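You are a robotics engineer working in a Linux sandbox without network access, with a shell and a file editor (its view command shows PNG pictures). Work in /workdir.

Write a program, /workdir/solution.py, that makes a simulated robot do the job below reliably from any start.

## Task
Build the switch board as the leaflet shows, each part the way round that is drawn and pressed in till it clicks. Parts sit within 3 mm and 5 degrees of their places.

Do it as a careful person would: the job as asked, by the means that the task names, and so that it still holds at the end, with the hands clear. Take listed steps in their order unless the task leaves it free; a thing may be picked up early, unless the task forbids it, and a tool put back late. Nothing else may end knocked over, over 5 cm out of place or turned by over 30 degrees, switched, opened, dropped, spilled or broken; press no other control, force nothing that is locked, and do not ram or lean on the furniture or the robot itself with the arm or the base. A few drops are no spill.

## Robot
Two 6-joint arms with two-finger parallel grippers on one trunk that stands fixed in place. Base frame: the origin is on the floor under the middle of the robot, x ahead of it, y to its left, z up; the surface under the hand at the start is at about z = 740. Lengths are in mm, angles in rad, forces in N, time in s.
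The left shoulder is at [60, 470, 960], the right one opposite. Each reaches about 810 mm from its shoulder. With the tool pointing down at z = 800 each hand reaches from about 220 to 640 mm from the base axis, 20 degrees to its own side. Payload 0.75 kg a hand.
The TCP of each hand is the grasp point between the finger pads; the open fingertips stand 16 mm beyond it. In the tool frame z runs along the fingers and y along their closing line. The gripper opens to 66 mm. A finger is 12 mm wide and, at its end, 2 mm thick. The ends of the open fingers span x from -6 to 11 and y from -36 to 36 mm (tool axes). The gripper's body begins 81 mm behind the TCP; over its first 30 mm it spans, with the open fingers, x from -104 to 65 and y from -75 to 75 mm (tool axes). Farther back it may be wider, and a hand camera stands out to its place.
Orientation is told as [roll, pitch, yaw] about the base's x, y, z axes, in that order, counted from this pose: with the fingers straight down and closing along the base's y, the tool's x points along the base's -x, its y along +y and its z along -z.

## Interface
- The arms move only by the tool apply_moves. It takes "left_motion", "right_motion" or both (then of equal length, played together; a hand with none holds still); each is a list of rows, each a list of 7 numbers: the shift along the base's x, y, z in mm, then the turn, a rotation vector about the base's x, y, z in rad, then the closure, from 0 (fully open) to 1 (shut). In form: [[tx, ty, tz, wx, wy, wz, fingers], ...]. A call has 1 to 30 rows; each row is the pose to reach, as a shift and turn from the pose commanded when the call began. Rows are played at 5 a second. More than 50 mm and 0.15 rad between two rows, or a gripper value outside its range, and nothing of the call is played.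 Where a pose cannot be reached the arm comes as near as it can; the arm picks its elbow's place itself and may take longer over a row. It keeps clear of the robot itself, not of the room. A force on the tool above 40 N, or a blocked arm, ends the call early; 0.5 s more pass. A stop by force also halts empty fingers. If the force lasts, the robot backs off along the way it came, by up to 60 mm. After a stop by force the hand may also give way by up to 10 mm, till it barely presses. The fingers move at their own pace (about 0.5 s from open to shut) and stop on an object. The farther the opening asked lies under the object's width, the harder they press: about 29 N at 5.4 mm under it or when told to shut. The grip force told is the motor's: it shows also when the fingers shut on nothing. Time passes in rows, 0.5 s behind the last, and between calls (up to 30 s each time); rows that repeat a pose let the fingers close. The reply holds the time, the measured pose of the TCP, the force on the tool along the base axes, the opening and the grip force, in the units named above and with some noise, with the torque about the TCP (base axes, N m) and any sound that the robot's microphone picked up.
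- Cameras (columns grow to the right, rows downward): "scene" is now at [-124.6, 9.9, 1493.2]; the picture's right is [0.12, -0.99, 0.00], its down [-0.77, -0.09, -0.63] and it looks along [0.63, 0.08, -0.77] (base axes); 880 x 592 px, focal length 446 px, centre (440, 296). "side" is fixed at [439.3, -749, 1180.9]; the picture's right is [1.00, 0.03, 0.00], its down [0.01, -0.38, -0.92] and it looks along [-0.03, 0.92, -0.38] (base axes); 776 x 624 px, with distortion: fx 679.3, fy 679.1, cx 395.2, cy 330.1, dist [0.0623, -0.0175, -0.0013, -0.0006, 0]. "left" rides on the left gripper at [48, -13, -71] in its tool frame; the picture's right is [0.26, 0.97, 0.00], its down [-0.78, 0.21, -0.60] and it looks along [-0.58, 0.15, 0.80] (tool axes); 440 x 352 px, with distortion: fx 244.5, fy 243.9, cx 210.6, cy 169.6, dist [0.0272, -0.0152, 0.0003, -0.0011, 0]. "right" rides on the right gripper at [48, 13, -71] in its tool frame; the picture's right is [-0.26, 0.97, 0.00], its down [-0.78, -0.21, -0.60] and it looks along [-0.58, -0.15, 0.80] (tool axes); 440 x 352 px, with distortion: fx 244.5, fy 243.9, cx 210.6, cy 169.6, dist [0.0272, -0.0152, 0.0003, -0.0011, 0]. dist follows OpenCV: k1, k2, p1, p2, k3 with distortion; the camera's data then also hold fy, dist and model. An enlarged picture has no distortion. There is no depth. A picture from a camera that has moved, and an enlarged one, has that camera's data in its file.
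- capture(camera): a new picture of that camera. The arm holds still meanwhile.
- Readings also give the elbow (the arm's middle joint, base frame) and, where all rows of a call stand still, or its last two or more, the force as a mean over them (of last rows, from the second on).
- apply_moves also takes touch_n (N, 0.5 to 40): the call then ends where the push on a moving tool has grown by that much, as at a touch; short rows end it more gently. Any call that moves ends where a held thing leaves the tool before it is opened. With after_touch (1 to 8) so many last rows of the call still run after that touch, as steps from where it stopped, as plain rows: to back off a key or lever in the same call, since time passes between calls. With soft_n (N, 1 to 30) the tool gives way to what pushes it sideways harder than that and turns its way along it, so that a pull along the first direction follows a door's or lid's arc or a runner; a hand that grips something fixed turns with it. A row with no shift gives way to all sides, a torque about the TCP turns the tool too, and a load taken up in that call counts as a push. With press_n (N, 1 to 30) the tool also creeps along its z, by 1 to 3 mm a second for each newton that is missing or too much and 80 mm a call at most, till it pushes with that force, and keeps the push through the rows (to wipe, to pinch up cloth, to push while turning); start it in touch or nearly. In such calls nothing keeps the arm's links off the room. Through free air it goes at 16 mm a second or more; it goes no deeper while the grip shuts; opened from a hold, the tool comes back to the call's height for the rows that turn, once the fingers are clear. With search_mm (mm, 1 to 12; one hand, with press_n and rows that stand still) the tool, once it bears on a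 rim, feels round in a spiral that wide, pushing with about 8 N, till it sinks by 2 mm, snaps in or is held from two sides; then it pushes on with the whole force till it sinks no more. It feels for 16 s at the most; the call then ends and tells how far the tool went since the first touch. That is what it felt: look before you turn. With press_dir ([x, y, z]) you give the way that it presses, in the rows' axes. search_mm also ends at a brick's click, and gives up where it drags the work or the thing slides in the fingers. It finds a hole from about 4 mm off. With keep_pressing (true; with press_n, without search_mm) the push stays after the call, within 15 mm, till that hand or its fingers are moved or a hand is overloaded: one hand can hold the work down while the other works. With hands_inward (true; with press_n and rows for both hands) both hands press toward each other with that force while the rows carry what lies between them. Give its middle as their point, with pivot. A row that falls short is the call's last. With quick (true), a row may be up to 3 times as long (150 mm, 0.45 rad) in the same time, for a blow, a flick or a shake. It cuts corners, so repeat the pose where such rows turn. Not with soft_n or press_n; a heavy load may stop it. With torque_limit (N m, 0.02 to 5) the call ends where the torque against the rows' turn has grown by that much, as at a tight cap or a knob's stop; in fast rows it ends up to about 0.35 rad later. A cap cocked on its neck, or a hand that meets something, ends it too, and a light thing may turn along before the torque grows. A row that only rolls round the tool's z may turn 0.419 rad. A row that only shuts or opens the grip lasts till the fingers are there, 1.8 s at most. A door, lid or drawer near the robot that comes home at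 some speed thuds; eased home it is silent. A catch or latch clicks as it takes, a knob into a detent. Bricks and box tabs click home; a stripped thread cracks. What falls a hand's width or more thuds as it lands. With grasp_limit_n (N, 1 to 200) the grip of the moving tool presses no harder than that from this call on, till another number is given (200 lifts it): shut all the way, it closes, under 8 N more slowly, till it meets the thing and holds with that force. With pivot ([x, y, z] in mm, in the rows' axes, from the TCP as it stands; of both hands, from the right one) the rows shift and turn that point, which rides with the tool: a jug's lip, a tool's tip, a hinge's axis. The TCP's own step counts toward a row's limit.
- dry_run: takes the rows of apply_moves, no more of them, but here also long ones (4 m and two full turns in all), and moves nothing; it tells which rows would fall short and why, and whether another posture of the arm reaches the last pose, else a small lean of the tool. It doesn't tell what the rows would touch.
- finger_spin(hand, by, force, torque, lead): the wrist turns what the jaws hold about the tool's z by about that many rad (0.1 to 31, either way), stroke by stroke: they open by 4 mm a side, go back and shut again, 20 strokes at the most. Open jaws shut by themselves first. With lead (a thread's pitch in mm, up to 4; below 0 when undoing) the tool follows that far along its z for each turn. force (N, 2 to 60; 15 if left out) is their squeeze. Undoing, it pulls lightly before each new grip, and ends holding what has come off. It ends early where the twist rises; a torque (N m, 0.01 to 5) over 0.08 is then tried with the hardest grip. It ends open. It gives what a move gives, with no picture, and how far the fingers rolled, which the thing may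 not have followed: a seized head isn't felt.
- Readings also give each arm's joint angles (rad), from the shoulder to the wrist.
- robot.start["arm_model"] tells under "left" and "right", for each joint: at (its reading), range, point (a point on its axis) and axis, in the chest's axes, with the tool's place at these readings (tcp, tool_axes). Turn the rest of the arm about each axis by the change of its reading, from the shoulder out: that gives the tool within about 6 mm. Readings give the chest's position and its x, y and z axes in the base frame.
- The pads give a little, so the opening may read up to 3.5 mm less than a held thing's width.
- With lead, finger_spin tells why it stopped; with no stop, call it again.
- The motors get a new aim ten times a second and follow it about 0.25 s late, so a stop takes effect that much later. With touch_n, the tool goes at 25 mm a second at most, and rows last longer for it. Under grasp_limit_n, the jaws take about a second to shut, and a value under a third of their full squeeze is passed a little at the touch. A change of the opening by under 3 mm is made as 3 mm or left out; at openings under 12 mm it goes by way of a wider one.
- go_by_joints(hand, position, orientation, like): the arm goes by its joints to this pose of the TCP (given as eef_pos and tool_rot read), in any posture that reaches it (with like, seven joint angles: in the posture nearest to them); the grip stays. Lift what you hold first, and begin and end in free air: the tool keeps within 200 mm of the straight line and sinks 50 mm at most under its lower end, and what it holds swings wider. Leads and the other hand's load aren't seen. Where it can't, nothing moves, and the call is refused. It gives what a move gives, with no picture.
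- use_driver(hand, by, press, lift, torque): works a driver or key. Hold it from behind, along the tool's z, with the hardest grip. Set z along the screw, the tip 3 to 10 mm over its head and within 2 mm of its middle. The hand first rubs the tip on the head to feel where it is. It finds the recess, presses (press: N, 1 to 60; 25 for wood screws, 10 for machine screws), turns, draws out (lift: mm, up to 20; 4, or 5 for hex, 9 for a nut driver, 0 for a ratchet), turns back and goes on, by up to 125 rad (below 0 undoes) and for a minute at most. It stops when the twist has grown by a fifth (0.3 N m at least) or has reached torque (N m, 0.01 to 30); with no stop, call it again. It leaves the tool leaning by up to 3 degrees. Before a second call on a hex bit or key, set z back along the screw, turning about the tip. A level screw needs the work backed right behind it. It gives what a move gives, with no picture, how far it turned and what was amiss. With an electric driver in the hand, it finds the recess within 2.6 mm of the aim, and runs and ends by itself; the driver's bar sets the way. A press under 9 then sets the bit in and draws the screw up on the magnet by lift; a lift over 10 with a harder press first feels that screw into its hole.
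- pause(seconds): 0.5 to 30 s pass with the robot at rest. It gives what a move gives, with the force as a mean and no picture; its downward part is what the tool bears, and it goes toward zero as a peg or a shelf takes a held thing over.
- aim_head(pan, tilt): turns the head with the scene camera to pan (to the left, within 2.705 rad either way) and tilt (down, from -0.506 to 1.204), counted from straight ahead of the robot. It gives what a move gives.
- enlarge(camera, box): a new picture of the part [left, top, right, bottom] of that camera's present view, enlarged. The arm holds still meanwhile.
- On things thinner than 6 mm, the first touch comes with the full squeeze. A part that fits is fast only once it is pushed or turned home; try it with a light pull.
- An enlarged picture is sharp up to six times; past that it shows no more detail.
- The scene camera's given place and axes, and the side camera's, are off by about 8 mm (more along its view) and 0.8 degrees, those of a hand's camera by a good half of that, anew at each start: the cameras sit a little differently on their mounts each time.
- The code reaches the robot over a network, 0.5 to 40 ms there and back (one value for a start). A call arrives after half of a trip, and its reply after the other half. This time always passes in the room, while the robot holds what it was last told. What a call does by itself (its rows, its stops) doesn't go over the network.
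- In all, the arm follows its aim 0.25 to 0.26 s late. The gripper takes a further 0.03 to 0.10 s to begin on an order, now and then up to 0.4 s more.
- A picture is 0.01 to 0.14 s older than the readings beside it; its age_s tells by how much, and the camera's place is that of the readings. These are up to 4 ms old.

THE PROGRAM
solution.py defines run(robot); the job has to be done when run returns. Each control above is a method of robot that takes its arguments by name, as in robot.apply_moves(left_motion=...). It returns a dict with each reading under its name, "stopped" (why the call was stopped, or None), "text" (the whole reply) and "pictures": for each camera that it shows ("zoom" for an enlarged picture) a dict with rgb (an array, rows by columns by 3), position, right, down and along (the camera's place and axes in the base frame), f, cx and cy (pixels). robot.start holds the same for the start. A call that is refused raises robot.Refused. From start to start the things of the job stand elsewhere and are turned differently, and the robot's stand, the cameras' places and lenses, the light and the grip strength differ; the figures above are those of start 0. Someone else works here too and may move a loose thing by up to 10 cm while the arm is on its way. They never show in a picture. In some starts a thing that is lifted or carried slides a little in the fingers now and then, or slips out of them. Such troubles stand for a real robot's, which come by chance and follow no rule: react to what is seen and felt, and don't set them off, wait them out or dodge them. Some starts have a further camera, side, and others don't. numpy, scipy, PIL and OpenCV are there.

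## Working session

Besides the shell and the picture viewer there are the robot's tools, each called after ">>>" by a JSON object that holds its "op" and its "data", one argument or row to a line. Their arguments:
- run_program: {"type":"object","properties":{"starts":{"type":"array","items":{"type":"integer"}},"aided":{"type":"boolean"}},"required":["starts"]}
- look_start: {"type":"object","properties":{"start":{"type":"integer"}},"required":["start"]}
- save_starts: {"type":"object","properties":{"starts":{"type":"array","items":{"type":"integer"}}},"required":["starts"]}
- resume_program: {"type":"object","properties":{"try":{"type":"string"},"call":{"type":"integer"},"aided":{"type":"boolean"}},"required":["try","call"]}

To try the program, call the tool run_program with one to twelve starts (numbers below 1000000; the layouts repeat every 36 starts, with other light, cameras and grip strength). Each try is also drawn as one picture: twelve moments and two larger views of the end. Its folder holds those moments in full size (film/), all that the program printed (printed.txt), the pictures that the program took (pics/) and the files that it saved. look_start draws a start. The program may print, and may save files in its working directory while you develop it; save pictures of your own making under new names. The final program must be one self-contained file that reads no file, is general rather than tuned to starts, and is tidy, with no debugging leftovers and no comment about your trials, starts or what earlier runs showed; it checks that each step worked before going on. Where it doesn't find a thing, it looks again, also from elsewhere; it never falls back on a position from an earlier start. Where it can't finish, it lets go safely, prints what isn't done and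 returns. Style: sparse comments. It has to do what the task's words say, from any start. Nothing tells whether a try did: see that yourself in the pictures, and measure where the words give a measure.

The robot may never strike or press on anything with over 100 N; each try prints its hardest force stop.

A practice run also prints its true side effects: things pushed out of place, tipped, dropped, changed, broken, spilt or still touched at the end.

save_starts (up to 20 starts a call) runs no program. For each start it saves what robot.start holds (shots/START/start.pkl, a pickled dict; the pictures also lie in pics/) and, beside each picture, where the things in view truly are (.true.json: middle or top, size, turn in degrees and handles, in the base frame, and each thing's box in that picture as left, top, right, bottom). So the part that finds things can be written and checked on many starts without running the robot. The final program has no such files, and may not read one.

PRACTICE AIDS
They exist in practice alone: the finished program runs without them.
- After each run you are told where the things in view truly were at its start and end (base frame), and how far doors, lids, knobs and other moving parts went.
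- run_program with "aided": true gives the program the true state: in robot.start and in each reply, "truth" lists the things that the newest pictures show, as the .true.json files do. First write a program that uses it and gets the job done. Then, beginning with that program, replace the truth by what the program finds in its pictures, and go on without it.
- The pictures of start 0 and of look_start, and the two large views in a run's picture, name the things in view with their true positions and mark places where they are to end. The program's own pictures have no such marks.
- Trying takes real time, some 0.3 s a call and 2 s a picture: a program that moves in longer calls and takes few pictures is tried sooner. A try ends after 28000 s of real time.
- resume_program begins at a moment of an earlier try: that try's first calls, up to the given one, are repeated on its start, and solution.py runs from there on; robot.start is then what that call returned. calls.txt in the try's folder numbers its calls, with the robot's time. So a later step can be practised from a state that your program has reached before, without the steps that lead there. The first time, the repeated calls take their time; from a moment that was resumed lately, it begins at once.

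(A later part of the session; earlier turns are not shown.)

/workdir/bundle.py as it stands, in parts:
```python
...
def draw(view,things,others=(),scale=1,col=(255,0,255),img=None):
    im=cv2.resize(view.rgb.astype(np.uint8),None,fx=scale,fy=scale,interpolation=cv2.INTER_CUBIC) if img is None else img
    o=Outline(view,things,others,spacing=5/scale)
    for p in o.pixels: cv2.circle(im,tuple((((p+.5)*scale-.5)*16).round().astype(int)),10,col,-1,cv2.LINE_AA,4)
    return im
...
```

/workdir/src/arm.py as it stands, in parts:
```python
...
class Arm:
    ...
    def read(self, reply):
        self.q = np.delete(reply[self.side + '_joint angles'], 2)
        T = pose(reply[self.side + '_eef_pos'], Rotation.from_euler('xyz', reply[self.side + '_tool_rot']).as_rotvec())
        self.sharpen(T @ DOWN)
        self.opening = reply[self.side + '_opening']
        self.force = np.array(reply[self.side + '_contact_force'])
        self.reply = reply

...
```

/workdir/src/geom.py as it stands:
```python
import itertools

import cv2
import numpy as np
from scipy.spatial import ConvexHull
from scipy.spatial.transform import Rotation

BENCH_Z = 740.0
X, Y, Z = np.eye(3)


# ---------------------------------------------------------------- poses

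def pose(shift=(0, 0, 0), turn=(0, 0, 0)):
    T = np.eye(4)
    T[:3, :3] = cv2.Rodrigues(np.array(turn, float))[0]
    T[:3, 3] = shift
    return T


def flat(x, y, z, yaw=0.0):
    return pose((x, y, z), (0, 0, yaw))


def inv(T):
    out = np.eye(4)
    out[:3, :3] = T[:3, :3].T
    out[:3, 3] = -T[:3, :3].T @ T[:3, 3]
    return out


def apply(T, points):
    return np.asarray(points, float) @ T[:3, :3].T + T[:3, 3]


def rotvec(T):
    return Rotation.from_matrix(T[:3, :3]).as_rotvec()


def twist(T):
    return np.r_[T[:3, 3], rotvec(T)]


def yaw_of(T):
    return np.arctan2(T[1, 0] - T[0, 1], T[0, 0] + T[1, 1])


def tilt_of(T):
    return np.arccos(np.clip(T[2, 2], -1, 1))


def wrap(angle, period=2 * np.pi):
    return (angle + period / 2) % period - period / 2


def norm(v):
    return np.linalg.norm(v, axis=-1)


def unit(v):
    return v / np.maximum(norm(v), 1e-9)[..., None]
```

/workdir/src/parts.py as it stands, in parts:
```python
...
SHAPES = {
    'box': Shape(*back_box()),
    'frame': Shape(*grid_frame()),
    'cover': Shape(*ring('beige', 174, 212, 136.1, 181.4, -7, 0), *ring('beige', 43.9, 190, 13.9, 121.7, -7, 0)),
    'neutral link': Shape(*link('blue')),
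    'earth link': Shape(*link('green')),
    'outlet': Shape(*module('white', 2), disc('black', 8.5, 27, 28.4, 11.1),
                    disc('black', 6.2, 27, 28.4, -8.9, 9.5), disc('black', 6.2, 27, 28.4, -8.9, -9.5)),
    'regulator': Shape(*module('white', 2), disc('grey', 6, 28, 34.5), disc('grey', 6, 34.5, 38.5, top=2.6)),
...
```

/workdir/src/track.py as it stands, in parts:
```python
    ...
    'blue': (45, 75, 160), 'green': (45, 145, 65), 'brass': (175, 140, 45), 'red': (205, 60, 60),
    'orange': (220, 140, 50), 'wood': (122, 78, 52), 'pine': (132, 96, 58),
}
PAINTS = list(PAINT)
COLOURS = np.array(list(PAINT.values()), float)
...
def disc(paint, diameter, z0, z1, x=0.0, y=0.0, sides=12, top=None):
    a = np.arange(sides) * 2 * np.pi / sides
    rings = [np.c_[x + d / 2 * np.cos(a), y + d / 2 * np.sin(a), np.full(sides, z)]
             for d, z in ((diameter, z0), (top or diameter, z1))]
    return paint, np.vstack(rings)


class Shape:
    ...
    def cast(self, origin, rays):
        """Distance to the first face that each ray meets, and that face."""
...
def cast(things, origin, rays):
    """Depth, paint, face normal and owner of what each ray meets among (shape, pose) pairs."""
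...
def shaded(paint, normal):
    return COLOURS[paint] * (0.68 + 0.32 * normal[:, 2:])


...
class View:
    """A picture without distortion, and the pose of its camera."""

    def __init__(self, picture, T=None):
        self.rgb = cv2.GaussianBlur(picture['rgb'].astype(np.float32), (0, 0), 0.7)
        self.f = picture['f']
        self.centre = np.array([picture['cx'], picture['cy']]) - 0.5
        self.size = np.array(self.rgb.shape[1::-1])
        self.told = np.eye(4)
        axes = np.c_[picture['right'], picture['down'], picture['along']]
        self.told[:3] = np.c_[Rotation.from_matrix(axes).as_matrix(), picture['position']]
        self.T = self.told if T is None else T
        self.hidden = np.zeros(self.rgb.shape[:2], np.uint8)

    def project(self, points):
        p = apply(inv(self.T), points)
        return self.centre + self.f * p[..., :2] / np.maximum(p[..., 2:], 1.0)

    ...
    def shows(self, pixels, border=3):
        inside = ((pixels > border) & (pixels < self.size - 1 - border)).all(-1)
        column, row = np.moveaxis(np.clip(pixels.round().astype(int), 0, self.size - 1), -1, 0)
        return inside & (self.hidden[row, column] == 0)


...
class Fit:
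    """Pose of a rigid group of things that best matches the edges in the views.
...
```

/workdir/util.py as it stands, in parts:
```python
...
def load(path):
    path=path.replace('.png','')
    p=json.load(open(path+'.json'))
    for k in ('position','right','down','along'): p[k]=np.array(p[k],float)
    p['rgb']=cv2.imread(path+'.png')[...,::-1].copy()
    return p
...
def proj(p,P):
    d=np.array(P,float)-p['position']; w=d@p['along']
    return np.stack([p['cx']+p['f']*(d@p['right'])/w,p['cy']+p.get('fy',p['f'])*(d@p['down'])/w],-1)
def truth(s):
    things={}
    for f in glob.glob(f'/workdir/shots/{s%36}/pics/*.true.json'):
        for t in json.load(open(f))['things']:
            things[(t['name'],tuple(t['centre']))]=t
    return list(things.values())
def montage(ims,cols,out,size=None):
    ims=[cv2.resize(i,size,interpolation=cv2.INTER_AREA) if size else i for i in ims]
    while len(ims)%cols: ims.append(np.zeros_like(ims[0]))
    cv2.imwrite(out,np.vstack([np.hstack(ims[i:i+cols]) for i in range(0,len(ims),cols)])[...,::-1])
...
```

```bash
cd /workdir && python3 -c "
from util import *
L=[pickle.load(open(f'runs/012_start{s}/log.pkl','rb')) for s in (10,3)]
montage([L[0]['tiles'][6]['rgb'],L[0]['tiles'][1]['rgb'],L[1]['tiles'][3]['rgb'],L[1]['tiles'][1]['rgb']],2,'tmp/m.png')
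print(L[0]['tiles'][0].keys())
"
```

```text
dict_keys(['position', 'right', 'down', 'along', 'f', 'cx', 'cy', 'age_s', 'rgb'])
```

View /workdir/tmp/m.png

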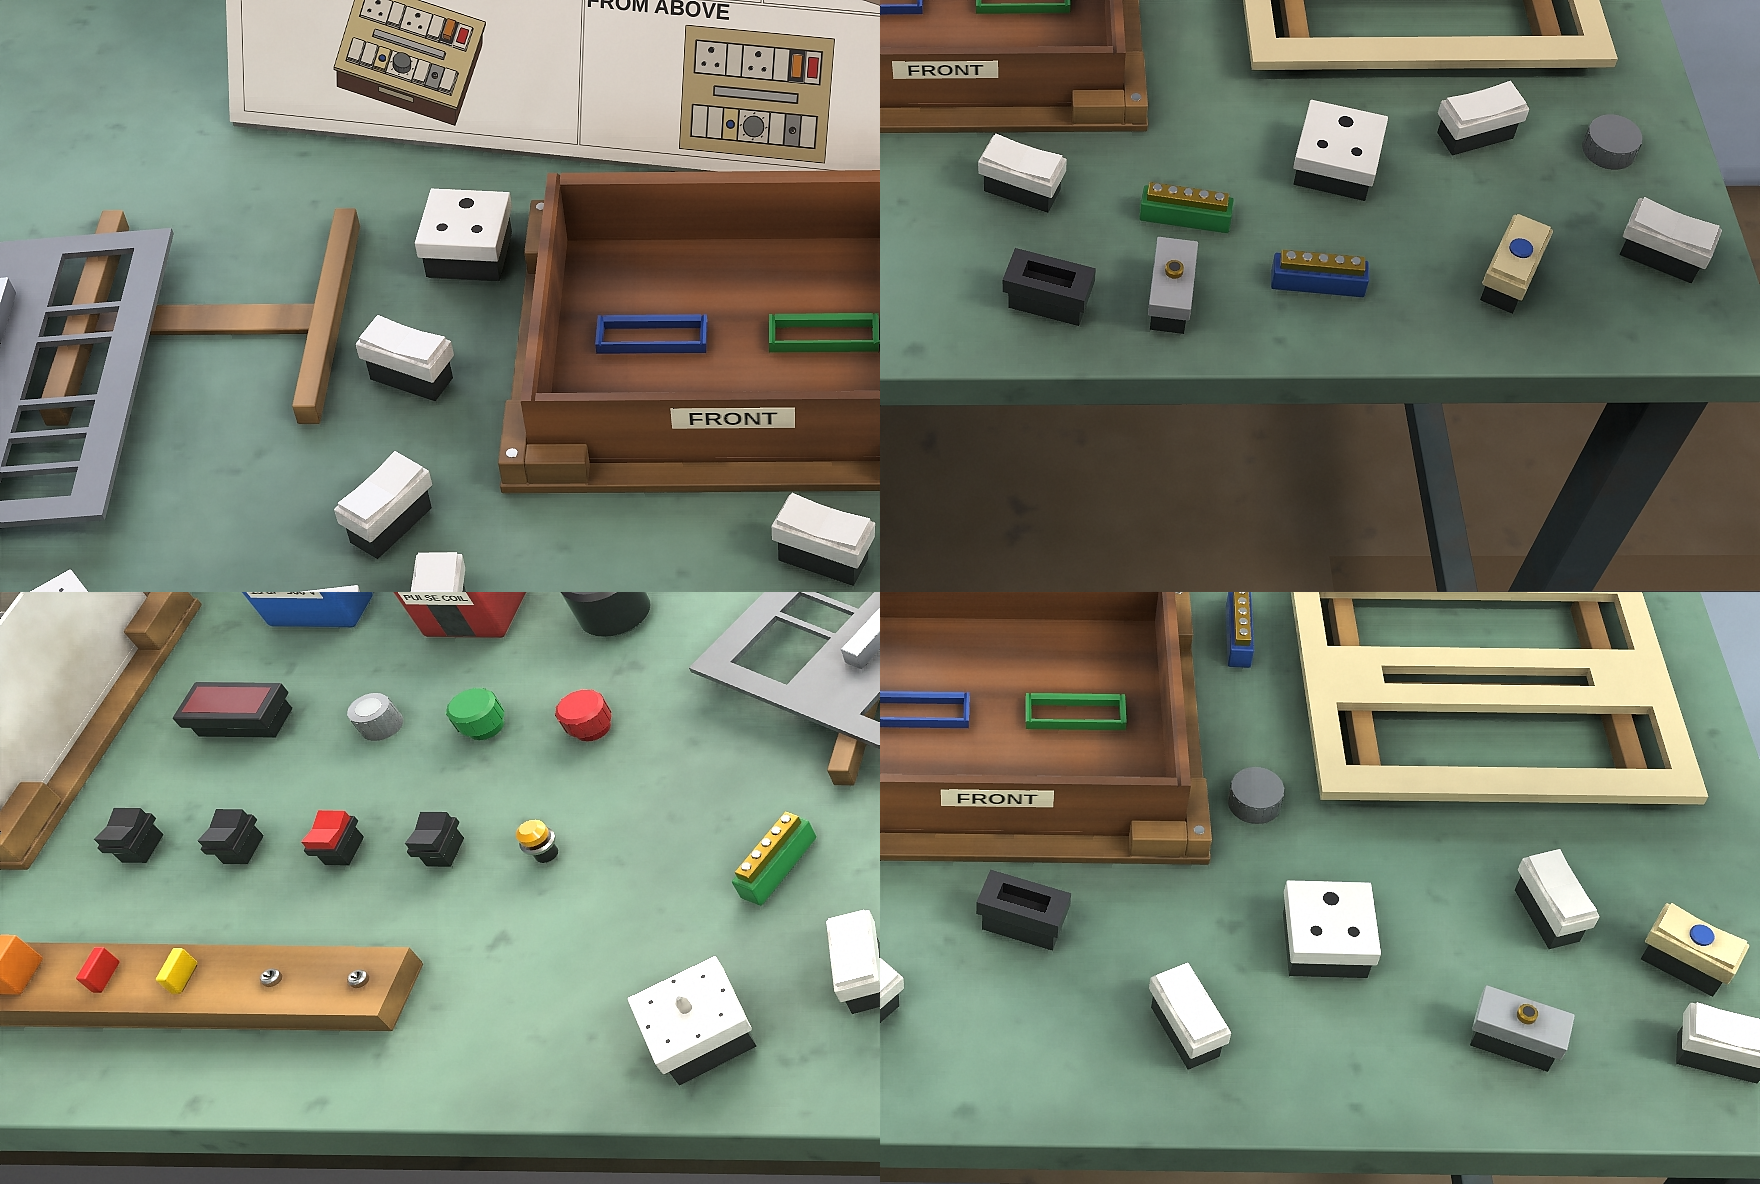

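```bash
cd /workdir && python3 - <<'E'
t=open('src/track.py').read()
t=t.replace("'pine': (132, 96, 58),\n","'pine': (132, 96, 58), 'mark': (52, 52, 54),\n")
open('src/track.py','w').write(t)
t=open('src/parts.py').read()
t=t.replace("""disc('black', 8.5, 27, 28.4, 11.1),
                    disc('black', 6.2, 27, 28.4, -8.9, 9.5), disc('black', 6.2, 27, 28.4, -8.9, -9.5)),""","""disc('mark', 8.5, 27, 28.4, 11.1),
                    disc('mark', 6.2, 27, 28.4, -8.9, 9.5), disc('mark', 6.2, 27, 28.4, -8.9, -9.5)),""")
open('src/parts.py','w').write(t)
E
cat > src/survey.py <<'E'
from arm import *


# ---------------------------------------------------------------- the bench seen from the head

FAR_LEFT, EXTENT = np.array([900.0, 840.0]), np.array([720.0, 1680.0])
FINE, COARSE = 0.6, 4


def tone(rgb):
    """Log brightness and two colour axes."""
    level = rgb.mean(-1) + 25
    return np.stack([np.log(level), (rgb[..., 0] - rgb[..., 2]) / level / 1.41,
                     (2 * rgb[..., 1] - rgb[..., 0] - rgb[..., 2]) / level / 2.45], -1)


def likeness(seen, expected, shade=0.3):
    spread = 0.045 + 0.3 * np.maximum(norm(expected[..., 1:]) - 0.12, 0)
    miss = seen - expected
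    return np.exp(-0.5 * ((miss[..., 0] / shade) ** 2 + (norm(miss[..., 1:]) / spread) ** 2) ** 2 / 4)


def stitch(tiles):
    """Joins pictures from one place into that of a camera that looks straight down."""
    eye = tiles[0].T[:3, 3]
    size = (EXTENT[::-1] / FINE).round().astype(int)
    cy, cx = (FAR_LEFT - eye[:2]) / FINE
    picture = dict(f=(eye[2] - BENCH_Z) / FINE, cx=cx, cy=cy, right=-Y, down=-X, along=-Z, position=eye)
    total = np.zeros((size[1], size[0], 4), np.float32)
    for tile in tiles:
        corners = np.array([(0, 0), (1, 0), (1, 1), (0, 1)]) * tile.size
        rays = tile.rays(corners)
        there = np.array([cx, cy]) - 0.5 + picture['f'] * rays[:, 1::-1] / rays[:, 2:]
        weight = np.outer(*(np.clip(np.minimum(np.arange(n), np.arange(n)[::-1]), 0, 30) for n in tile.size[::-1]))
        layers = np.dstack([tile.rgb, np.ones_like(weight)]).astype(np.float32) * weight[..., None].astype(np.float32)
        total += cv2.warpPerspective(layers, cv2.getPerspectiveTransform(np.float32(corners), np.float32(there)), size)
    return dict(picture, rgb=total[..., :3] / np.maximum(total[..., 3:], 1e-3))


class Overview(View):
    """The whole bench in one picture."""

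    def __init__(self, tiles, correction):
        super().__init__(stitch(tiles), blur=0.3)
        self.T = correction @ self.told
        small = cv2.resize(self.rgb, None, fx=1 / COARSE, fy=1 / COARSE, interpolation=cv2.INTER_AREA)
        seen = tone(small)
        green = (seen[..., 2] > 0.05) & (np.abs(seen[..., 1]) < 0.2)
        usual = local = np.median(small[green], axis=0)
        for shade in (0.5, 0.3, 0.3, 0.25):
            weight = likeness(seen, tone(local), shade)[..., None] ** 2
            blurred = cv2.GaussianBlur(np.dstack([small * weight, weight]).astype(np.float32), (0, 0), 20)
            local = (blurred[..., :3] + 0.002 * usual) / (blurred[..., 3:] + 0.002)
        self.bench = likeness(seen, tone(local), 0.6) > 0.4
        self.light = local / COLOURS[0]
        self.like = np.array([likeness(seen, tone(np.minimum(0.9 * self.light * c, 250))) for c in COLOURS], np.float32)

    def ground(self, pixels, z):
        rays = self.rays(np.atleast_2d(pixels))
        return self.T[:3, 3] + rays * ((z - self.T[2, 3]) / rays[:, 2:])

    def guesses(self, shape, stances, where, count):
        """The poses, among the stances shifted over the marked pixels, whose colours match best."""
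        step = max(1, int(shape.radius / 40))
        spots = np.argwhere(where[::step, ::step])[:, ::-1] * step
        cells = (spots // 64) @ (1, 100)
        line = np.arange(-1.3 * shape.radius, 1.3 * shape.radius, max(2.4, shape.radius / 14)) / (FINE * COARSE)
        offsets = np.stack(np.meshgrid(line, line), -1).reshape(-1, 2).round().astype(int)
        best, choice = np.zeros(len(spots)), np.zeros(len(spots), int)
        for cell in np.unique(cells):
            members = np.flatnonzero(cells == cell)
            centre = (spots[members].mean(0) + 0.5) * COARSE
            rays = self.rays(centre + COARSE * offsets)
            u, v = np.clip(spots[members, None] + offsets, 0, self.size // COARSE - 1).T
            scores = []
            for stance in stances:
                middle = apply(stance, shape.middle)
                T = pose(self.ground(centre, middle[2])[0] - middle) @ stance
                paint = cast([(shape, T)], self.T[:3, 3], rays)[1]
                rim = cv2.dilate(np.uint8(paint > 0).reshape(len(line), -1), None).ravel() > 0
                paint = paint[rim]
                weight = np.bincount(paint)[paint] ** -0.3 * np.where(paint > 0, 1, 0.3)
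                scores.append(weight @ self.like[paint[:, None], v[rim], u[rim]] / weight.sum())
            best[members], choice[members] = np.max(scores, 0), np.argmax(scores, 0)
        while count and len(best) and best.max() > 0.3:
            k, count = best.argmax(), count - 1
            middle = apply(stances[choice[k]], shape.middle)
            yield pose(self.ground((spots[k] + 0.5) * COARSE - 0.5, middle[2])[0] - middle) @ stances[choice[k]], best[k]
            best[norm(spots - spots[k]) * FINE * COARSE < 0.5 * shape.radius] = 0

    def colour_match(self, shape, T, others):
        """How well each paint of a thing shows where it should, from 0 to 1."""
        corners = self.project(apply(T, shape.corners))
        step = max(1, int(shape.radius / 30))
        u, v = np.meshgrid(*(np.arange(int(a), int(b), step) for a, b in zip(corners.min(0), corners.max(0))))
        pixels = np.c_[u.ravel(), v.ravel()]
        pixels = pixels[self.shows(pixels)]
        _, paint, normal, owner = cast([(shape, T)] + others, self.T[:3, 3], self.rays(pixels))
        (u, v), paint, normal = pixels[owner == 0].T, paint[owner == 0], normal[owner == 0]
        expected = np.minimum(shaded(paint, normal) * self.light[v // COARSE, u // COARSE], 250)
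        weight = np.bincount(paint)[paint] ** -0.7
        return weight @ likeness(tone(self.rgb[v, u]), tone(expected)) / (weight.sum() + 1e-9)
E
python3 - <<'E'
t=open('/workdir/src/track.py').read()
t=t.replace("def __init__(self, picture, T=None):","def __init__(self, picture, blur=0.7):").replace("(0, 0), 0.7)","(0, 0), blur)").replace("self.T = self.told if T is None else T","self.T = self.told")
open('/workdir/src/track.py','w').write(t)
E
cat > sv1.py <<'E'
from bundle import *
from survey import *
import time
ims=[]
def tiles(s): return [View(p) for p in pickle.load(open(f'runs/012_start{s}/log.pkl','rb'))['tiles']] if 0<s<13 else [View(load(f'runs/005_start{s}/pics/{k:03d}_zoom.png')) for k in range(4,12)]
if __name__=='__main__':
  for s in (1,3,6,10,13,30):
    t0=time.time(); o=Overview(tiles(s),np.eye(4)); t1=time.time(); found=[]
    for kind,z,n,sig in (('box',740,24,(10,10,10,.02,.02,.2)),('cover',760,24,(10,10,10,.02,.02,.2)),('frame',758,48,(10,10,10,.05,.05,.2))):
        sh=SHAPES[kind]; r=[]
        for T,sc in o.guesses(sh,[flat(0,0,z,k*2*np.pi/n) for k in range(n)],cv2.blur(np.float32(~o.bench),(30,30))>.4,2):
            f=Fit([o],[(sh,np.eye(4))],T,sig,found,reaches=(20,12,6,3,2),spacing=8); r.append(f); print(s,kind,round(sc,2),round(f.score,2),round(o.colour_match(sh,f.T,found),2),f.T[:3,3],np.degrees(rotvec(f.T@flat(0,0,0,-yaw_of(f.T)))),np.degrees(yaw_of(f.T)).round(1))
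        found.append((sh,max(r,key=lambda f:f.score).T))
    print(t1-t0,time.time()-t1)
    im=cv2.resize(o.rgb,None,fx=.25,fy=.25,interpolation=cv2.INTER_AREA).astype(np.uint8); im[o.bench]=(255,200,255); ims.append(im)
  montage(ims,2,'tmp/m.png')
E
python3 sv1.py
```

```text
1 box 0.64 0.42 0.69 [494.41 142.74 711.94] [0.32 0.83 0.  ] 0.2
1 box 0.48 0.16 0.39 [482.54  68.85 731.24] [ 0.4  -0.37  0.  ] 0.3
1 cover 0.72 0.85 0.95 [ 519.58 -142.06  731.98] [0.26 1.01 0.  ] 0.2
1 cover 0.49 0.38 0.5 [510.12 -65.47 743.41] [0.77 1.94 0.  ] 0.6
1 frame 0.6 0.76 0.67 [572.77 488.51 730.76] [0.28 0.98 0.  ] -61.7
1 frame 0.56 0.01 0.61 [ 737.17 -359.58  760.13] [-1.01 -0.03  0.  ] -89.4
1.4935646057128906 14.029589653015137
3 box 0.67 0.54 0.72 [500.39  -6.82 743.46] [ 0.46 -0.   -0.  ] -0.6
3 box 0.49 0.12 0.36 [511.23 -73.32 754.19] [ 0.25 -0.53  0.  ] -90.8
3 cover 0.77 0.93 0.91 [ 522.89 -292.13  761.64] [ 0.42  0.03 -0.  ] -0.6
3 cover 0.5 0.44 0.51 [ 521.49 -212.68  764.71] [-0.35  0.31  0.  ] -1.3
3 frame 0.58 0.85 0.67 [582.94 325.37 762.54] [ 2.79 -0.   -0.  ] 66.1
3 frame 0.51 0.01 0.49 [ 864.66 -469.71  754.98] [0.1  1.48 0.  ] 84.5
1.0942158699035645 14.400107622146606
6 box 0.78 0.43 0.74 [562.24 107.59 738.71] [ 1.11 -0.12  0.  ] 0.3
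6 box 0.51 0.07 0.41 [635.71 107.31 735.68] [-3.45  0.3  -0.  ] 0.9
6 cover 0.87 0.83 0.95 [ 588.83 -177.44  754.  ] [ 1.08 -0.09  0.  ] 0.3
6 cover 0.55 0.42 0.51 [580.89 -99.4  763.34] [ 1.    0.55 -0.  ] 0.2
6 frame 0.65 0.03 0.7 [ 747.05 -401.88  758.77] [-2.    0.87 -0.  ] -90.1
6 frame 0.65 0.06 0.68 [ 510.48 -678.98  759.16] [-1.04  0.35 -0.  ] -1.3
1.1693038940429688 13.674609899520874
10 box 0.76 0.49 0.76 [598.3   21.31 742.23] [-0.83  0.33  0.  ] -0.3
10 box 0.51 0.1 0.43 [600.17 -50.06 740.59] [ 3.87  0.62 -0.  ] 4.0
10 cover 0.76 0.87 0.92 [ 622.19 -263.29  766.89] [-0.93  0.4   0.  ] -0.3
10 cover 0.49 0.45 0.58 [ 618.97 -317.43  770.64] [-0.94  0.62  0.  ] -0.3
10 frame 0.62 0.79 0.74 [572.7  411.42 751.63] [-4.55  0.39  0.  ] -88.3
10 frame 0.52 0.02 0.52 [ 810.47 -495.8   760.88] [ 0.35  1.01 -0.  ] -90.7
1.1381151676177979 15.892135858535767
13 box 0.77 0.42 0.77 [598.7   30.79 741.39] [-0.67 -0.11 -0.  ] 0.1
13 box 0.51 0.07 0.44 [684.08  20.06 728.67] [-0.08  0.8   0.  ] -87.8
13 cover 0.79 0.8 0.94 [ 624.27 -253.58  765.36] [-0.69 -0.    0.  ] 0.1
13 cover 0.5 0.4 0.53 [ 616.97 -174.02  771.45] [-0.96  0.56 -0.  ] -0.2
13 frame 0.6 0.69 0.67 [623.36 315.94 755.27] [-0.7  -0.01 -0.  ] 0.1
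13 frame 0.57 0.08 0.63 [ 737.63 -485.9   759.04] [-0.14  0.54 -0.  ] -90.2
1.4379909038543701 14.742365598678589
30 box 0.7 0.39 0.69 [604.64  95.7  740.19] [-0.53 -0.12  0.  ] 0.8
30 box 0.48 0.16 0.38 [606.05  22.7  739.02] [-0.59  0.48  0.  ] 0.7
30 cover 0.75 0.81 0.91 [ 633.72 -188.52  763.43] [-0.65 -0.1   0.  ] 0.7
30 cover 0.53 0.42 0.57 [ 627.16 -242.05  771.09] [-0.79  0.44  0.  ] 0.6
30 frame 0.55 0.74 0.57 [683.06 429.74 752.34] [ 3.86 -0.05 -0.  ] 105.3
30 frame 0.4 0.32 0.38 [617.88 411.96 751.29] [3.85 0.1  0.  ] 105.3
1.339308500289917 14.07044529914856
```

View /workdir/tmp/m.png

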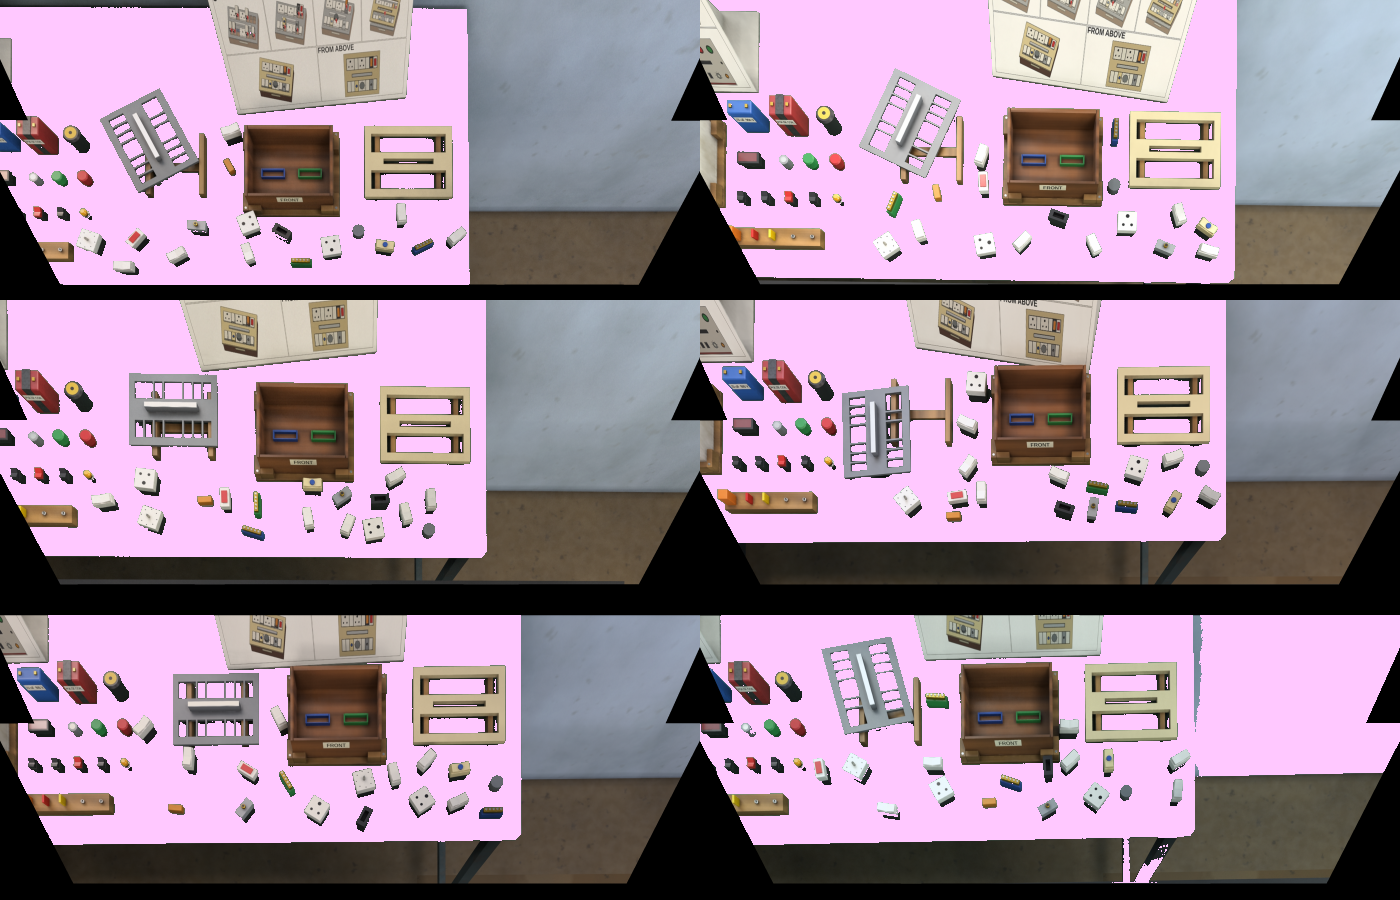

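```bash
cd /workdir && python3 - <<'E'
t=open('src/survey.py').read()
i=t.index("        green = "); j=t.index("        self.light =")
t=t[:i]+'''        middle = small[len(small) // 3:, small.shape[1] // 3:-small.shape[1] // 3].reshape(-1, 3)
        green = tone(middle)[:, 2]
        usual = local = np.median(middle[green > np.percentile(green, 70)], axis=0)
        for shade in (0.5, 0.3, 0.3, 0.25):
            weight = likeness(seen, tone(np.minimum(local, 255)), shade) ** 2
            level, weight = (cv2.GaussianBlur(x, (0, 0), 20) + 0.002 for x in (small[..., 0] / usual[0] * weight, weight))
            local = usual * (level / weight)[..., None]
        self.bare = likeness(seen, tone(np.minimum(local, 255)), 0.6) > 0.4
        wide = cv2.morphologyEx(np.uint8(self.bare), cv2.MORPH_OPEN, np.ones((9, 9)))
        self.bench = cv2.fillConvexPoly(wide, cv2.convexHull(cv2.findNonZero(wide)), 1) > 0
'''+t[j:]
open('src/survey.py','w').write(t)
E
cat > sv2.py <<'E'
from sv1 import *
I4=np.eye(4)
COUNT={'neutral link':1,'earth link':1,'outlet':2,'regulator':1,'switch':6,'bell push':1,'neon':1,'aerial outlet':1,'fuse base':1,'fuse carrier':1,'knob':1}
NAME={'three-pin outlet':'outlet','fan regulator':'regulator','light switch':'switch','neon indicator':'neon','grid frame':'frame'}
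ims=[]
for s in map(int,sys.argv[1:]):
    t0=time.time(); o=Overview(tiles(s),np.eye(4)); found=[]
    for kind,z,n,sig in (('box',740,24,(10,10,10,.02,.02,.2)),('cover',760,24,(10,10,10,.02,.02,.2)),('frame',758,48,(10,10,10,.05,.05,.2))):
        sh=SHAPES[kind]; r=[Fit([o],[(sh,I4)],T,sig,found,reaches=(20,12,6,3,2),spacing=8) for T,sc in o.guesses(sh,[flat(0,0,z,k*2*np.pi/n) for k in range(n)],(cv2.blur(np.float32(o.bench&~o.bare),(30,30))>.4),2)]
        T=max(r,key=lambda f:f.score).T
        if kind=='box': B=flat(*T[:2,3],740,yaw_of(T)); o.T=B@inv(T)@o.T; T=B
        found.append((sh,T))
    t1=time.time()
    where=(cv2.dilate(np.uint8(o.bench),np.ones((15,15)))>0)&(cv2.erode(np.uint8(~o.bare),None)>0); out={}
    for kind,n in COUNT.items():
        sh=SHAPES[kind]; r=[]
        for T,sc in o.guesses(sh,[flat(0,0,740,k*np.pi/12) for k in range({'outlet':24,'knob':1}.get(kind,12))],where,n+4):
            f=Fit([o],[(sh,I4)],T,(5,5,1,.005,.005,.2),found,reaches=(9,5,3,2)); r.append((f.score*o.colour_match(sh,f.T,found),f.score,sc,len(r),f.T))
        r.sort(key=lambda x:-x[0]); out[kind]=r
        print(s,kind,' '.join(f'{"|" if i==n else ""}{a:.2f}({b:.2f},{c:.2f},#{d})' for i,(a,b,c,d,T) in enumerate(r[:n+1]) if i>=n-2))
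    A=[];B=[]
    for t in truth(s):
        k=NAME.get(t['name'],t['name'])
        if k in out: A.append(t['centre'][:2]); B.append(min((r[-1][:2,3] for r in out[k][:COUNT[k]]),key=lambda p:norm(p-A[-1])))
    A=np.array(A)@[1,1j];B=np.array(B)@[1,1j]; A0=A-A.mean();B0=B-B.mean(); r=(A0*B0.conj()).sum(); print('resid',np.abs(A0-B0*r/abs(r)).round(1),'time',round(t1-t0),round(time.time()-t1))
    im=cv2.resize(o.rgb,None,fx=.25,fy=.25,interpolation=cv2.INTER_AREA).astype(np.uint8); im[o.bare]=(255,200,255); im[~o.bench]//=3; ims.append(im)
montage(ims,2,'tmp/m.png')
E
python3 sv2.py 1 30 8 5
```

```text
1 neutral link 0.36(0.54,0.56,#0) |0.08(0.13,0.47,#2)
1 earth link 0.32(0.49,0.54,#0) |0.13(0.28,0.38,#2)
1 outlet 0.67(0.85,0.74,#0) 0.57(0.84,0.72,#1) |0.44(0.67,0.71,#2)
1 regulator 0.49(0.67,0.77,#0) |0.45(0.64,0.75,#2)
1 switch 0.42(0.51,0.75,#3) 0.34(0.44,0.75,#5) |0.30(0.37,0.77,#0)
1 bell push 0.48(0.72,0.59,#0) |0.09(0.24,0.49,#4)
1 neon 0.64(0.76,0.70,#0) |0.23(0.49,0.55,#2)
1 aerial outlet 0.44(0.70,0.58,#0) |0.14(0.23,0.55,#3)
1 fuse base 0.26(0.55,0.48,#0) |0.05(0.14,0.35,#2)
1 fuse carrier 0.36(0.59,0.59,#0) |0.11(0.27,0.47,#2)
1 knob 0.10(0.12,0.73,#1) |0.10(0.11,0.73,#0)
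resid [ 34.4  37.9  35.7  36.5  42.7 264.8 206.4 135.1  39.2  33.2  34.1  36.6  41.4  35.7  38.8] time 8 61
30 neutral link 0.33(0.48,0.53,#0) |0.10(0.22,0.41,#1)
30 earth link 0.20(0.33,0.53,#0) |0.06(0.16,0.37,#3)
30 outlet 0.59(0.86,0.78,#0) 0.52(0.78,0.72,#1) |0.40(0.65,0.72,#2)
30 regulator 0.50(0.70,0.80,#0) |0.47(0.67,0.77,#1)
30 switch 0.42(0.61,0.76,#4) 0.39(0.62,0.69,#9) |0.38(0.50,0.76,#5)
30 bell push 0.43(0.63,0.66,#0) |0.06(0.18,0.47,#4)
30 neon 0.50(0.73,0.59,#1) |0.29(0.50,0.56,#4)
30 aerial outlet 0.46(0.70,0.75,#0) |0.30(0.58,0.56,#1)
30 fuse base 0.37(0.46,0.72,#0) |0.13(0.24,0.46,#2)
30 fuse carrier 0.40(0.70,0.57,#0) |0.18(0.37,0.47,#1)
30 knob 0.31(0.37,0.73,#0) |0.07(0.14,0.52,#1)
resid [ 21.9  18.3  22.6  22.8 186.6  21.   20.6 104.   19.6  21.5  22.7  21.1  23.6  21.1  23.4] time 8 55
8 neutral link 0.36(0.52,0.57,#0) |0.10(0.23,0.42,#2)
8 earth link 0.29(0.44,0.59,#0) |0.11(0.24,0.43,#2)
8 outlet 0.65(0.80,0.75,#1) 0.64(0.81,0.77,#0) |0.41(0.60,0.73,#2)
8 regulator 0.52(0.67,0.78,#0) |0.44(0.66,0.73,#2)
8 switch 0.51(0.64,0.73,#9) 0.35(0.49,0.75,#4) |0.24(0.31,0.78,#2)
8 bell push 0.50(0.73,0.62,#0) |0.12(0.29,0.50,#3)
8 neon 0.33(0.56,0.60,#1) |0.32(0.51,0.59,#2)
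8 aerial outlet 0.55(0.72,0.75,#0) |0.06(0.12,0.56,#1)
8 fuse base 0.45(0.65,0.63,#0) |0.14(0.29,0.44,#2)
8 fuse carrier 0.41(0.69,0.51,#0) |0.12(0.26,0.45,#1)
8 knob 0.37(0.49,0.63,#0) |0.00(0.00,0.59,#1)
resid [  9.7  10.   13.4  24.6   9.4  10.7  14.1  12.7  93.6  18.7  15.4   8.9 173.7  21.9   9.6] time 7 53
5 neutral link 0.05(0.10,0.38,#0) |0.04(0.14,0.36,#2)
5 earth link 0.02(0.05,0.49,#0) |0.02(0.04,0.46,#1)
5 outlet 0.08(0.18,0.63,#5) 0.08(0.16,0.65,#1) |0.07(0.16,0.65,#3)
5 regulator 0.09(0.17,0.68,#0) |0.08(0.16,0.67,#1)
5 switch 0.08(0.14,0.69,#4) 0.07(0.11,0.70,#2) |0.06(0.10,0.71,#1)
5 bell push 0.47(0.69,0.64,#0) |0.03(0.10,0.51,#2)
5 neon 0.28(0.53,0.51,#1) |0.28(0.50,0.56,#0)
5 aerial outlet 0.27(0.44,0.56,#3) |0.08(0.16,0.56,#4)
5 fuse base 0.37(0.60,0.59,#0) |0.09(0.19,0.42,#4)
5 fuse carrier 0.02(0.04,0.51,#4) |0.00(0.01,0.53,#0)
5 knob 0.35(0.44,0.68,#0) |0.05(0.10,0.51,#1)
resid [733.6 235.6 132.1 395.7 219.7 322.2  70.5 184.2 130.4  51.5  47.1  15.4 357.2  54.6 426.1] time 7 65
```

```bash
cd /workdir && cat > sv3.py <<'E'
from sv1 import *
I4=np.eye(4); ims=[]
for s in (5,1,2,4,7,8,9,11,12,0):
    o=Overview(tiles(s),np.eye(4)); found=[]
    for kind,z,n,sig in (('box',740,24,(10,10,10,.02,.02,.2)),('cover',760,24,(10,10,10,.02,.02,.2))):
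        sh=SHAPES[kind]
        for T,sc in o.guesses(sh,[flat(0,0,z,k*2*np.pi/n) for k in (-1,0,1)],(cv2.blur(np.float32(o.bench&~o.bare),(30,30))>.4),1):
            f=Fit([o],[(sh,I4)],T,sig,found,reaches=(20,12,6,3,2),spacing=8); print(s,kind,round(sc,2),round(f.score,2),f.T[:3,3],np.degrees(rotvec(f.T)))
        found.append((sh,f.T))
    if s in(5,1):
        c=o.project(found[0][1][:3,3]).astype(int); ims.append(draw(o,found[:1],scale=2)[2*c[1]-500:2*c[1]+360,2*c[0]-450:2*c[0]+450])
montage(ims,2,'tmp/m.png')
E
python3 sv3.py
```

```text
5 box 0.67 0.42 [512.12  43.19 751.97] [ 0.81 -0.73 -0.4 ]
5 cover 0.73 0.78 [ 534.77 -242.02  769.26] [ 0.79 -0.67 -0.38]
1 box 0.64 0.42 [494.41 142.74 711.94] [0.32 0.83 0.18]
1 cover 0.73 0.85 [ 519.58 -142.06  731.98] [0.27 1.01 0.17]
2 box 0.66 0.51 [573.96  -3.44 734.18] [ 0.55 -0.4  -0.33]
2 cover 0.79 0.93 [ 597.48 -288.69  752.19] [ 0.49 -0.36 -0.34]
4 box 0.67 0.49 [550.15  -3.61 744.73] [ 0.17  0.16 -0.12]
4 cover 0.71 0.92 [ 574.94 -288.7   764.26] [ 0.12  0.2  -0.14]
7 box 0.75 0.43 [ 511.05 -272.11  742.41] [-0.9  -0.05  0.17]
7 cover 0.78 0.91 [ 536.64 -556.69  768.18] [-1.04 -0.02  0.11]
8 box 0.73 0.37 [550.89 204.12 754.68] [0.78 0.03 0.3 ]
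8 cover 0.84 0.93 [577.29 -80.73 771.76] [0.8  0.13 0.37]
9 box 0.7 0.41 [506.38 151.04 725.92] [0.15 0.05 0.84]
9 cover 0.75 0.92 [ 535.65 -133.27  745.89] [0.12 0.15 0.85]
11 box 0.69 0.34 [511.82 138.14 749.2 ] [-0.11 -0.6   0.09]
11 cover 0.79 0.84 [ 536.33 -146.47  771.62] [-0.19 -0.51  0.05]
12 box 0.74 0.48 [551.78  30.69 747.23] [-0.97 -0.15  0.96]
12 cover 0.75 0.87 [ 581.76 -253.28  772.65] [-1.04 -0.12  0.92]
0 box 0.78 0.35 [561.07 141.2  754.05] [-0.22 -0.48  0.27]
0 cover 0.78 0.86 [ 586.34 -143.3   777.24] [-0.29 -0.37  0.27]
```

View /workdir/tmp/m.png

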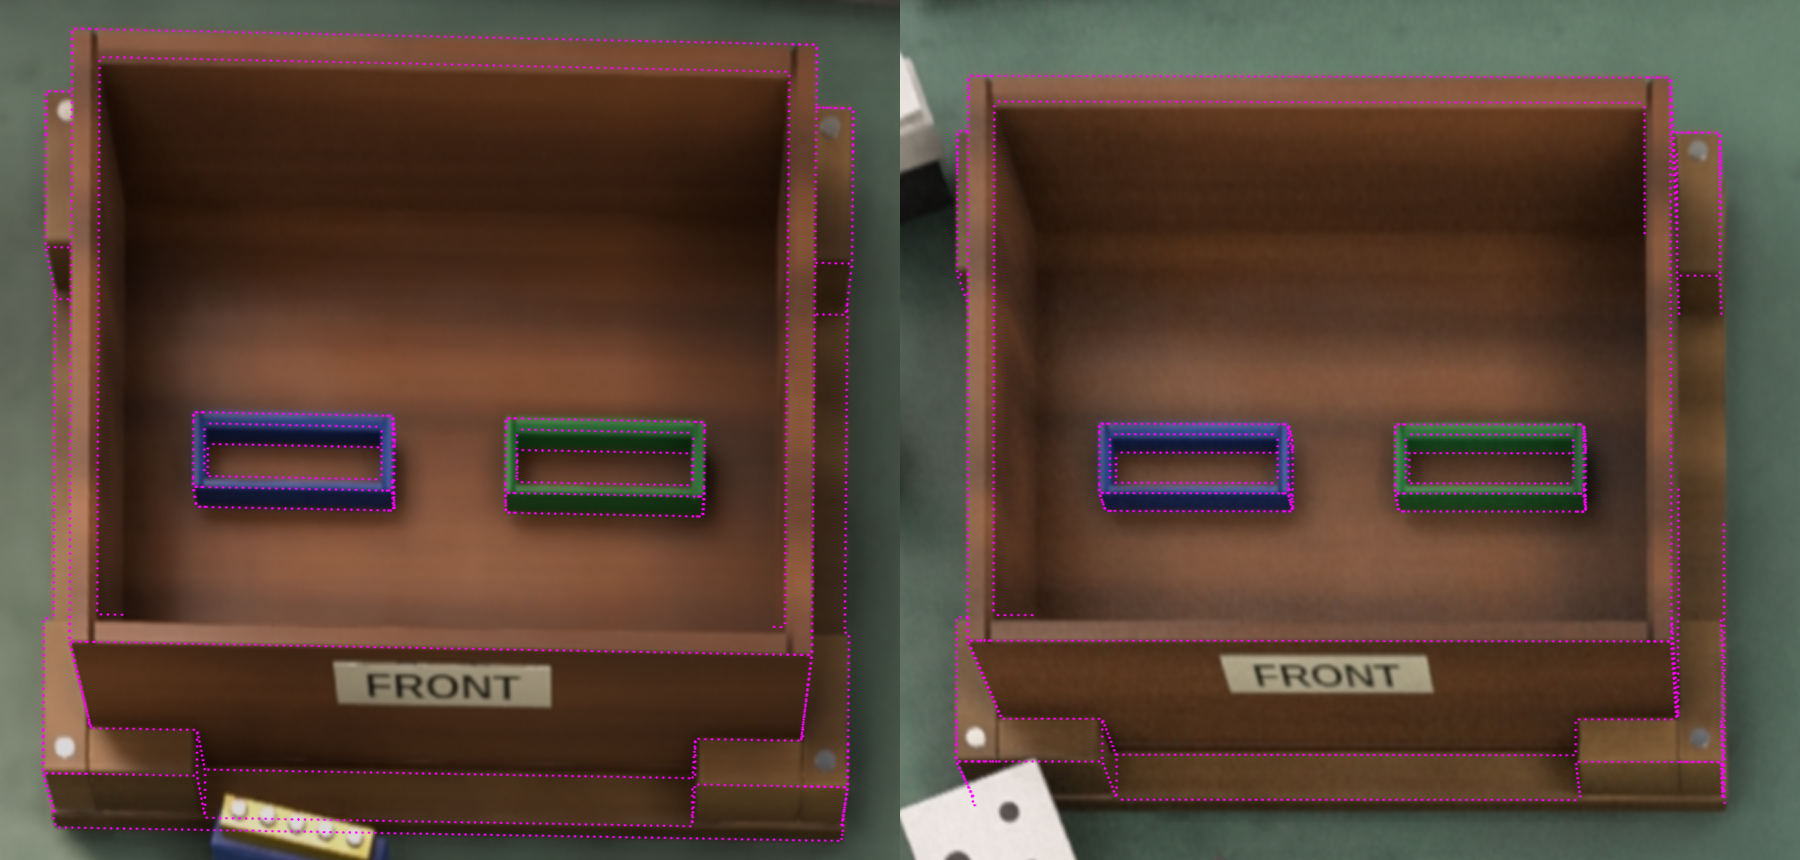

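```bash
cd /workdir && cat > sv3.py <<'E'
from sv1 import *
I4=np.eye(4); ims=[]
for s in (5,9):
    o=Overview(tiles(s),np.eye(4))
    im=cv2.resize(o.rgb,None,fx=.25,fy=.25,interpolation=cv2.INTER_AREA).astype(np.uint8); ims.append(im.copy()); im[o.bare]=(255,200,255); im[~o.bench]//=3; ims.append(im)
montage(ims,2,'tmp/m.png')
from util import proj
ims=[]
for s in range(36):
    p=load(f'shots/{s}/pics/000_scene.png')
    x,y=np.meshgrid(np.arange(800,200,-6.),np.arange(800,-700,-6.),indexing='ij')
    ims.append(cv2.remap(p['rgb'],proj(p,np.stack([x,y,0*x+740],-1)).astype(np.float32),None,cv2.INTER_LINEAR))
montage(ims,6,'tmp/m2.png')
a=cv2.imread('tmp/m.png'); b=cv2.imread('tmp/m2.png'); cv2.imwrite('tmp/m.png',np.vstack([a,cv2.resize(b,(1400,560),interpolation=cv2.INTER_AREA)]))
E
python3 sv3.py
```

```text
(no output)
```

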